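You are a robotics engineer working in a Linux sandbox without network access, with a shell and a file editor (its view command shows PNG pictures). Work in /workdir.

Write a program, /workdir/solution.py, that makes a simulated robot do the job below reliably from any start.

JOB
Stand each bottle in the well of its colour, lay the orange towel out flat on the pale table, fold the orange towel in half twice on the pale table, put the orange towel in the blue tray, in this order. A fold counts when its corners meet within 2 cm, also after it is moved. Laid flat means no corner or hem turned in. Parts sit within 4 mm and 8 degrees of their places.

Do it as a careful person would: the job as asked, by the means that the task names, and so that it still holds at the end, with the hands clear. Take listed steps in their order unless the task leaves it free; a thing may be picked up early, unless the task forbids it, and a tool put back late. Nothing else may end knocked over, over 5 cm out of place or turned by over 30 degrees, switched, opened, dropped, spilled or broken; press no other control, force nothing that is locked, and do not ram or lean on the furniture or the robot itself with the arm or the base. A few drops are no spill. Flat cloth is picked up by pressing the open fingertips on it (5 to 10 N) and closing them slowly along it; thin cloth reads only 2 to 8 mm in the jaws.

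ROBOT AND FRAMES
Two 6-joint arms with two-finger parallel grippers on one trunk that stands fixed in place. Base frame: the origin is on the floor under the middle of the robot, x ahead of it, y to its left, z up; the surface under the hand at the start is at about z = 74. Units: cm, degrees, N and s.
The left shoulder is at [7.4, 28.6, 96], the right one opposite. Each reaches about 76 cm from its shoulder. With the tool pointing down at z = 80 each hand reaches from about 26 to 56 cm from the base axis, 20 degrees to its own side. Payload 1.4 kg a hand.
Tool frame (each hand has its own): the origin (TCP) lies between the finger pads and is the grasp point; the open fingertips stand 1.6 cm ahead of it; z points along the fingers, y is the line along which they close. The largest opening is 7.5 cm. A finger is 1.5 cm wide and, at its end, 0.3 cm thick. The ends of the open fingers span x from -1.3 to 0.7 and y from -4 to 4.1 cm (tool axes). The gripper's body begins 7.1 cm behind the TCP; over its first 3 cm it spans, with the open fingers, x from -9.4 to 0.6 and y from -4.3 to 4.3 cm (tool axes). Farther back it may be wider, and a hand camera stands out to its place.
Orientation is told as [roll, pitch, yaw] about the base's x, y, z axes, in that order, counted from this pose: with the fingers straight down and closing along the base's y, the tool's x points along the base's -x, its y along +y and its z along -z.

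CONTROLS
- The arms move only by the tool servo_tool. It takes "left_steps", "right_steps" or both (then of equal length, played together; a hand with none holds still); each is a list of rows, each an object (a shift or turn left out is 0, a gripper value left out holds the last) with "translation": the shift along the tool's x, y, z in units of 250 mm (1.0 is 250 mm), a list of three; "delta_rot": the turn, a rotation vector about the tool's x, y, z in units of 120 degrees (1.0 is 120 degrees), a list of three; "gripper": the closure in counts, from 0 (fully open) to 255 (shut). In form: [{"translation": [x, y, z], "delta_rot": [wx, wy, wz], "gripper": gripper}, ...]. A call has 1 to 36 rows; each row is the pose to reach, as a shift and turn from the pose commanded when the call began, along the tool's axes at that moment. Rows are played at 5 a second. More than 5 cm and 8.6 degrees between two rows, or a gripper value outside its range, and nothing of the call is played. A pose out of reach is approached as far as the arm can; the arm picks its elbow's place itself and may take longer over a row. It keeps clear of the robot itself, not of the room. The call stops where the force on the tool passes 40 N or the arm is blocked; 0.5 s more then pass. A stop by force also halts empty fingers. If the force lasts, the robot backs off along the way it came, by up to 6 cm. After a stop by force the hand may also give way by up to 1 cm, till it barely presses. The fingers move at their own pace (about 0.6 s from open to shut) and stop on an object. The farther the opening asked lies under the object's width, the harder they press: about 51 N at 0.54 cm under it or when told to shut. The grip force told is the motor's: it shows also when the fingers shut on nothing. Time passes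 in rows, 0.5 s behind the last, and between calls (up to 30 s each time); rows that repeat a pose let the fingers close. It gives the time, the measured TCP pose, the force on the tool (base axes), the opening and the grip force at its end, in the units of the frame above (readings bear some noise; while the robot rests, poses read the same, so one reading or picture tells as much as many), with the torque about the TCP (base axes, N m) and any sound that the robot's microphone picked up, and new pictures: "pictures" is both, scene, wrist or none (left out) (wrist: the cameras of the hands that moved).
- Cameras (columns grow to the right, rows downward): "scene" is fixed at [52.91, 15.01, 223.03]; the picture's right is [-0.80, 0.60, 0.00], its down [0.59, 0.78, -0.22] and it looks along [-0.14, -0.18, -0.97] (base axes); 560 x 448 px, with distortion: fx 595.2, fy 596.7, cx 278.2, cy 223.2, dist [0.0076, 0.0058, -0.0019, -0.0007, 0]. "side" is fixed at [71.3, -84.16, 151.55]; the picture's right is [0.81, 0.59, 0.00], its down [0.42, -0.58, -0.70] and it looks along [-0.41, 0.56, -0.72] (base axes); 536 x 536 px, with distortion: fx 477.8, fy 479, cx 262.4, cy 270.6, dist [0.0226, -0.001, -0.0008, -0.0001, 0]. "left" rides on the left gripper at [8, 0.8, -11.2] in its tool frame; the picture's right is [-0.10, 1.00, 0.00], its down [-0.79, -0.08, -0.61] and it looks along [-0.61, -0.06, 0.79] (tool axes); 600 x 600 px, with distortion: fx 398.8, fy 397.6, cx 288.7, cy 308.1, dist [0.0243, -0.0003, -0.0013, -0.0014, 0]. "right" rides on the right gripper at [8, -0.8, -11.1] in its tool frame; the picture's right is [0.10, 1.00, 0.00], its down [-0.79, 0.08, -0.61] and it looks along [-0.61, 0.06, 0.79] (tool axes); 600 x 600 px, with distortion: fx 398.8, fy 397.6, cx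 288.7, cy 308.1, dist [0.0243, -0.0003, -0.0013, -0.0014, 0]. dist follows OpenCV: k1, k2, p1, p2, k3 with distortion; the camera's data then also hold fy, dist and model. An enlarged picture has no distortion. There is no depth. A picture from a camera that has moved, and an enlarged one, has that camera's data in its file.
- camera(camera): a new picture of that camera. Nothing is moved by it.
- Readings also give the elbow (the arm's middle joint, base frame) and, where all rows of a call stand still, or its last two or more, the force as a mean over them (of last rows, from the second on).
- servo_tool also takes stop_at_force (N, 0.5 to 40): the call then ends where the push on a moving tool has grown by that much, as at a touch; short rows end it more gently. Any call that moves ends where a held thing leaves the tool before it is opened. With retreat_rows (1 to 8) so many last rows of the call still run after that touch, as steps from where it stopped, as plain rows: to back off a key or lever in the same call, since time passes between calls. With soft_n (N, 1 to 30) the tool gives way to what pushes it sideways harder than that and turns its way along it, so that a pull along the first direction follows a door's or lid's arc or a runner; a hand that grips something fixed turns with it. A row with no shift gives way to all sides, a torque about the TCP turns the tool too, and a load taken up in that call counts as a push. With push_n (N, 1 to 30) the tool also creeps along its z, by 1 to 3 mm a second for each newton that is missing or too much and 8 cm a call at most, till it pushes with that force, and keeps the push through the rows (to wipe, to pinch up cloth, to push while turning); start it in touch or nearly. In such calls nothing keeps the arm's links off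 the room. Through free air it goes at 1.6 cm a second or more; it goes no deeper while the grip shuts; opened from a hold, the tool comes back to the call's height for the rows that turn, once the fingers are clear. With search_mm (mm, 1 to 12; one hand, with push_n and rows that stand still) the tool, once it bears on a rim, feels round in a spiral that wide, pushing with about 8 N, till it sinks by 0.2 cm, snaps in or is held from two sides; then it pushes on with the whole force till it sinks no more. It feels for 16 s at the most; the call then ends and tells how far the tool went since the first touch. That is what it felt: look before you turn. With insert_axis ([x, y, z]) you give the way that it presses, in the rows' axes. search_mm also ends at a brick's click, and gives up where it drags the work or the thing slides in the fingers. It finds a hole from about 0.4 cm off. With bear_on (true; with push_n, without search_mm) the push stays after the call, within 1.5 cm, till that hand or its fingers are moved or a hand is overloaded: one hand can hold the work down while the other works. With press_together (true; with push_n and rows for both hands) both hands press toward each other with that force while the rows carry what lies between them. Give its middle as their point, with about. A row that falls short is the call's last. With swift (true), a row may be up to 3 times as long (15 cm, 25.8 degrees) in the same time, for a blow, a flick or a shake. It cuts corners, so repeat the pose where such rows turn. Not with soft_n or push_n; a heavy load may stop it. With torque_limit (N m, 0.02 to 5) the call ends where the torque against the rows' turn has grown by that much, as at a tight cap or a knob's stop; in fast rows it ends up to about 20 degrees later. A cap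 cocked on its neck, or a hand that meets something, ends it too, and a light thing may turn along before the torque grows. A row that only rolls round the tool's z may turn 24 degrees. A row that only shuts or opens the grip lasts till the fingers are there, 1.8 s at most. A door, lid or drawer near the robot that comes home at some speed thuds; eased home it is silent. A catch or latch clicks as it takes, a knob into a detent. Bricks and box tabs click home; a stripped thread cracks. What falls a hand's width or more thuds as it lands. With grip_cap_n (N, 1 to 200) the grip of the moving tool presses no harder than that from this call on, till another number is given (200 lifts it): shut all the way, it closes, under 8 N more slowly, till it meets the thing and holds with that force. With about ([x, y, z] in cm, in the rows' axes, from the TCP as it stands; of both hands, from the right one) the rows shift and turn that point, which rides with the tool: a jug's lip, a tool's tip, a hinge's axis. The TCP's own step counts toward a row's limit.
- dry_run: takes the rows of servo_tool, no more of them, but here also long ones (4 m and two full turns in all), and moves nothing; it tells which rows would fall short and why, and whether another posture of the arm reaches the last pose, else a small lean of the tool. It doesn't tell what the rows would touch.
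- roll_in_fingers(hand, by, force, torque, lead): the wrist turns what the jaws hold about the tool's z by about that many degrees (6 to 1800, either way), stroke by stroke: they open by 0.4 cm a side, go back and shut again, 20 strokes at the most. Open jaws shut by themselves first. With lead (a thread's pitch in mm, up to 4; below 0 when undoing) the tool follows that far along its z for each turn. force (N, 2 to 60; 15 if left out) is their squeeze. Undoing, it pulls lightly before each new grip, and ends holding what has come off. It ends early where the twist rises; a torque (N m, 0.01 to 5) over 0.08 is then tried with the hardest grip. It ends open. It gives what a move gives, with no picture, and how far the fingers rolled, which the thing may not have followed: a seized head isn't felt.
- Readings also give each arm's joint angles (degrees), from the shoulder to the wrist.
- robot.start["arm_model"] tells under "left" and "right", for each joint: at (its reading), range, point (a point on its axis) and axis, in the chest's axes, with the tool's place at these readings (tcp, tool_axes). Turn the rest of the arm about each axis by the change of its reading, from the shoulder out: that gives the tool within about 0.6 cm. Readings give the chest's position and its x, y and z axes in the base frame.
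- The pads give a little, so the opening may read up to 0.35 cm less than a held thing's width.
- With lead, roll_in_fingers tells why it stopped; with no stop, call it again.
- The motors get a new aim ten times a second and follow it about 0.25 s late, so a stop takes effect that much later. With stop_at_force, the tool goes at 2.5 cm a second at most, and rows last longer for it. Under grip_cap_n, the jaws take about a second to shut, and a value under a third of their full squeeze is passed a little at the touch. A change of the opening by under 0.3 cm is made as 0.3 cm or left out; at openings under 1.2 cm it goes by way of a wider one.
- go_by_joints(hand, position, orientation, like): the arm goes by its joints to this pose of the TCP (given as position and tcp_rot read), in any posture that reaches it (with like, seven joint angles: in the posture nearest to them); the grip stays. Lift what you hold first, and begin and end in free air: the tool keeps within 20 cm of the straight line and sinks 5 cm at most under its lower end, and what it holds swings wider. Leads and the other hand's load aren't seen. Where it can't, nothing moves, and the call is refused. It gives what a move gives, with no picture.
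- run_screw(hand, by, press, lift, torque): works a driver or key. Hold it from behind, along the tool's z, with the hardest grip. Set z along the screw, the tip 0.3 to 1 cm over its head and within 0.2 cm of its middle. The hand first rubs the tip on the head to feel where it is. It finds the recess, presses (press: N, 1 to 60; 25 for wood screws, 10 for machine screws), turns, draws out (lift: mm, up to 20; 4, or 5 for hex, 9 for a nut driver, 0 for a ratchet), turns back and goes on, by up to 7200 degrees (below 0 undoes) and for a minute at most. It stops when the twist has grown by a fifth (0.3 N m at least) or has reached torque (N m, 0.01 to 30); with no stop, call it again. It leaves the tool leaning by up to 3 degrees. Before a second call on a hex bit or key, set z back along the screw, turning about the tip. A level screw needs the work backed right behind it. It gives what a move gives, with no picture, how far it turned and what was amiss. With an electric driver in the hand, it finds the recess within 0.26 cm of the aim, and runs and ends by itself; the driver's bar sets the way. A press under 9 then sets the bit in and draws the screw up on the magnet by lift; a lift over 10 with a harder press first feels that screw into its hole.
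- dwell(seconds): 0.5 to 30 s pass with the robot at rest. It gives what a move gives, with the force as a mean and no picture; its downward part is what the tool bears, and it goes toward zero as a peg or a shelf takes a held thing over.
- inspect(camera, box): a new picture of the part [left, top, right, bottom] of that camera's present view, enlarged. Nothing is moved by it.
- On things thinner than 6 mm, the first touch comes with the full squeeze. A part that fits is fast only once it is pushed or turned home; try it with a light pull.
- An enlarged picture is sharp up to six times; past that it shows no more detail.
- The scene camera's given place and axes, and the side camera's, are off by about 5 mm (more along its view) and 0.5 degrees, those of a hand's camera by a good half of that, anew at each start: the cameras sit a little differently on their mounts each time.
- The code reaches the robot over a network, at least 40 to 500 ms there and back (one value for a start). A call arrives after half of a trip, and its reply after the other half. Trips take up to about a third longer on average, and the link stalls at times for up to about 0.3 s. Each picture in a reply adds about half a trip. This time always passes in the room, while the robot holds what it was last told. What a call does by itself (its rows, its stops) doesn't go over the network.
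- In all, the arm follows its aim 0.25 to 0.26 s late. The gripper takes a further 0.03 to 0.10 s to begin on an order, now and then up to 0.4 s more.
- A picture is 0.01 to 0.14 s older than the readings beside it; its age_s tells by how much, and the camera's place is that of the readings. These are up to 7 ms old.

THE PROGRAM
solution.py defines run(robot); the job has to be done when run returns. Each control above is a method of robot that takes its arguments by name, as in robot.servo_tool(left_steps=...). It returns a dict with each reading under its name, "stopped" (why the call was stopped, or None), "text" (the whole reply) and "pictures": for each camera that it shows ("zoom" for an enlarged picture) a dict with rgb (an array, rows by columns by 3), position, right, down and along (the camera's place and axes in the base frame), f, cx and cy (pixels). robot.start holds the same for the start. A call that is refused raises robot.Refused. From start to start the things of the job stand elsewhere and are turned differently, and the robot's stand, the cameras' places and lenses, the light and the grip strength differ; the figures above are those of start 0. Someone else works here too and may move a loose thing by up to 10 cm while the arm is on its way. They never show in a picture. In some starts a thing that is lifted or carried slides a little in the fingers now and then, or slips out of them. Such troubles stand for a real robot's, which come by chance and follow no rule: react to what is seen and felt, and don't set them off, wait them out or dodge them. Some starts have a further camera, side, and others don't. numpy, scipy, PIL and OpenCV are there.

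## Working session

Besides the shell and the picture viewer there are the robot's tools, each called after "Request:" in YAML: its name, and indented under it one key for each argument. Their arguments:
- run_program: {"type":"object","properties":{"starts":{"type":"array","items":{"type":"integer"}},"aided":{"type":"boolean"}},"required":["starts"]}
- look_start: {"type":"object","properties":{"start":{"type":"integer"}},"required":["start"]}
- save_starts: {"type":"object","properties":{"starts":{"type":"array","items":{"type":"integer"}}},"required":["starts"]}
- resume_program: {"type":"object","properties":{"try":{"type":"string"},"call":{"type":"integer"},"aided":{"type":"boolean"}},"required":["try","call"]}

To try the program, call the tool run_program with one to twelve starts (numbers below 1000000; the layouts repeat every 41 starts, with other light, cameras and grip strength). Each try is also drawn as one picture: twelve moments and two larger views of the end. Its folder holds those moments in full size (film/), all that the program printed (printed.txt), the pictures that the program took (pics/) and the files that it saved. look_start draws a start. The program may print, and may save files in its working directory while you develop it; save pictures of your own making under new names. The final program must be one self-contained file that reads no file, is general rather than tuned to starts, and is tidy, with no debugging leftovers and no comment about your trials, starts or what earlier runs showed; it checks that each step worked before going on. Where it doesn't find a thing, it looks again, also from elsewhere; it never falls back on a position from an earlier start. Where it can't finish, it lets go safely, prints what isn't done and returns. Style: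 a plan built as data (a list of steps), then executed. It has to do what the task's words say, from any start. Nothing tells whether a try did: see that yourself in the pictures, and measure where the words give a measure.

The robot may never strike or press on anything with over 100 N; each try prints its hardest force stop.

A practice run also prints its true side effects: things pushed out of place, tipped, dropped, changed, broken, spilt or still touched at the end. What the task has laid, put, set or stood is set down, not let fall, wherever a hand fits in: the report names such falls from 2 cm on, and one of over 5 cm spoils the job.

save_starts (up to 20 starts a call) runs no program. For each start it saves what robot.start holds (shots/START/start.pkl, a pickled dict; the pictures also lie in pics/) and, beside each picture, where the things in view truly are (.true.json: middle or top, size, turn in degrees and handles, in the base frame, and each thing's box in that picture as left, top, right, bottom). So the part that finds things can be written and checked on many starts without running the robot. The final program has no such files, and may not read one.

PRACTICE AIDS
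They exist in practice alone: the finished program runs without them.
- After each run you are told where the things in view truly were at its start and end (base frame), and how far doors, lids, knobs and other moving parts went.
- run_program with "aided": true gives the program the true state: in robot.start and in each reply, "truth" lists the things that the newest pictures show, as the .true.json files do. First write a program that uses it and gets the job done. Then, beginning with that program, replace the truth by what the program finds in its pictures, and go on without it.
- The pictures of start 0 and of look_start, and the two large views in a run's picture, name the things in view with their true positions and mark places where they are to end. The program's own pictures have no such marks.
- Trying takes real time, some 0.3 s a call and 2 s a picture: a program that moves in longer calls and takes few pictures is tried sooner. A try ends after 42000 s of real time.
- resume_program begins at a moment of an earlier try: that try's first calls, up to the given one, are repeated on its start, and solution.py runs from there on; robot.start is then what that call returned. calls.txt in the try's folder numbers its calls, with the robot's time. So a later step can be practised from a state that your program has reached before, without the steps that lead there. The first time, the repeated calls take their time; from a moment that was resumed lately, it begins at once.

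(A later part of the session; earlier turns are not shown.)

View /workdir/viz/a.jpg

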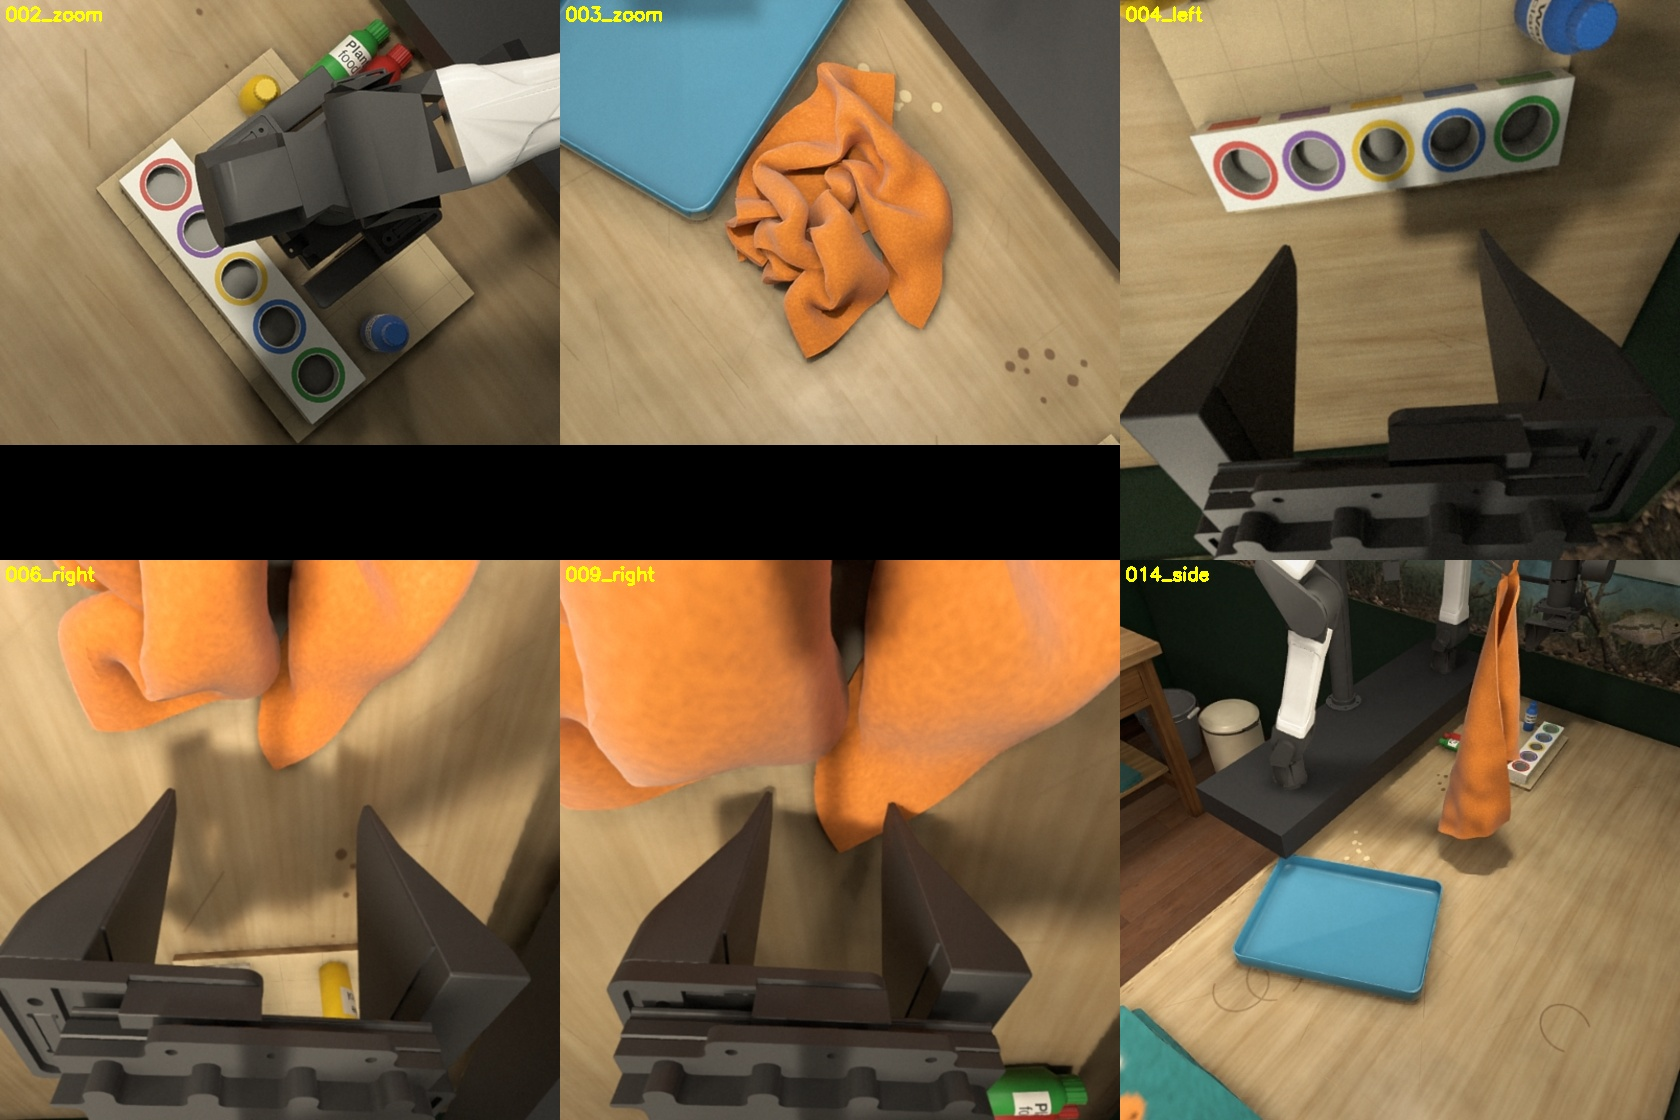

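```bash
cd /workdir; pip list 2>/dev/null | head -40; which gcc g++; cat > src/e2.py <<'E'
def run(robot):
    b=Bot(robot)
    TR=[]
    def rec(o): TR.append((b.n,{k:v for k,v in b.last.items() if k not in('pictures','truth')},o.get('truth'),{c:{k:(cv2.imencode('.png',v)[1] if k=='rgb' else v) for k,v in p.items()} for c,p in o['pictures'].items()}))
    rec(robot.start)
    o=b.move({'left':[((17,16,101),tool(-50))],'right':[((17,-44,101),tool(-50))]},pictures='scene');rec(o)
    c=o['pictures']['scene']
    for P in ((40,-12,74),(40,22,74),(68,-12,74)):
        d=np.array(P)-c['position'];u=c['cx']+c['f']*d@c['right']/(d@c['along']);v=c['cy']+c['f']*d@c['down']/(d@c['along']);r=26*c['f']/(d@c['along'])
        rec(b.call('inspect',camera='scene',box=[max(0,int(u-r*1.25)),max(0,int(v-r)),min(560,int(u+r*1.25)),min(448,int(v+r))]))
    rng=np.random.default_rng(1)
    for i in range(16):
        P={}
        for h in SIDE:
            while True:
                p=np.array([rng.uniform(28,60),rng.uniform(0,25) if h=='left' else rng.uniform(-35,-22),rng.uniform(89,98)])
                az=np.degrees(np.arctan2(p[1]-30*SIDE[h],p[0]-6))
                R=rot('z',az)@rot('x',rng.uniform(-15,15))@tool(0,rng.uniform(-12,35),rng.uniform(-70,70))
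                if margin(h,p,R)>6: break
            P[h]=[(p,R)]
        rec(b.move(P,pictures='wrist'))
    pickle.dump(TR,open('tr.pkl','wb'))
E
cat src/lib0.py src/e2.py > solution.py
```

```text
which: no gcc in (/usr/local/sbin:/usr/local/bin:/usr/sbin:/usr/bin:/sbin:/bin)
which: no g++ in (/usr/local/sbin:/usr/local/bin:/usr/sbin:/usr/bin:/sbin:/bin)
```

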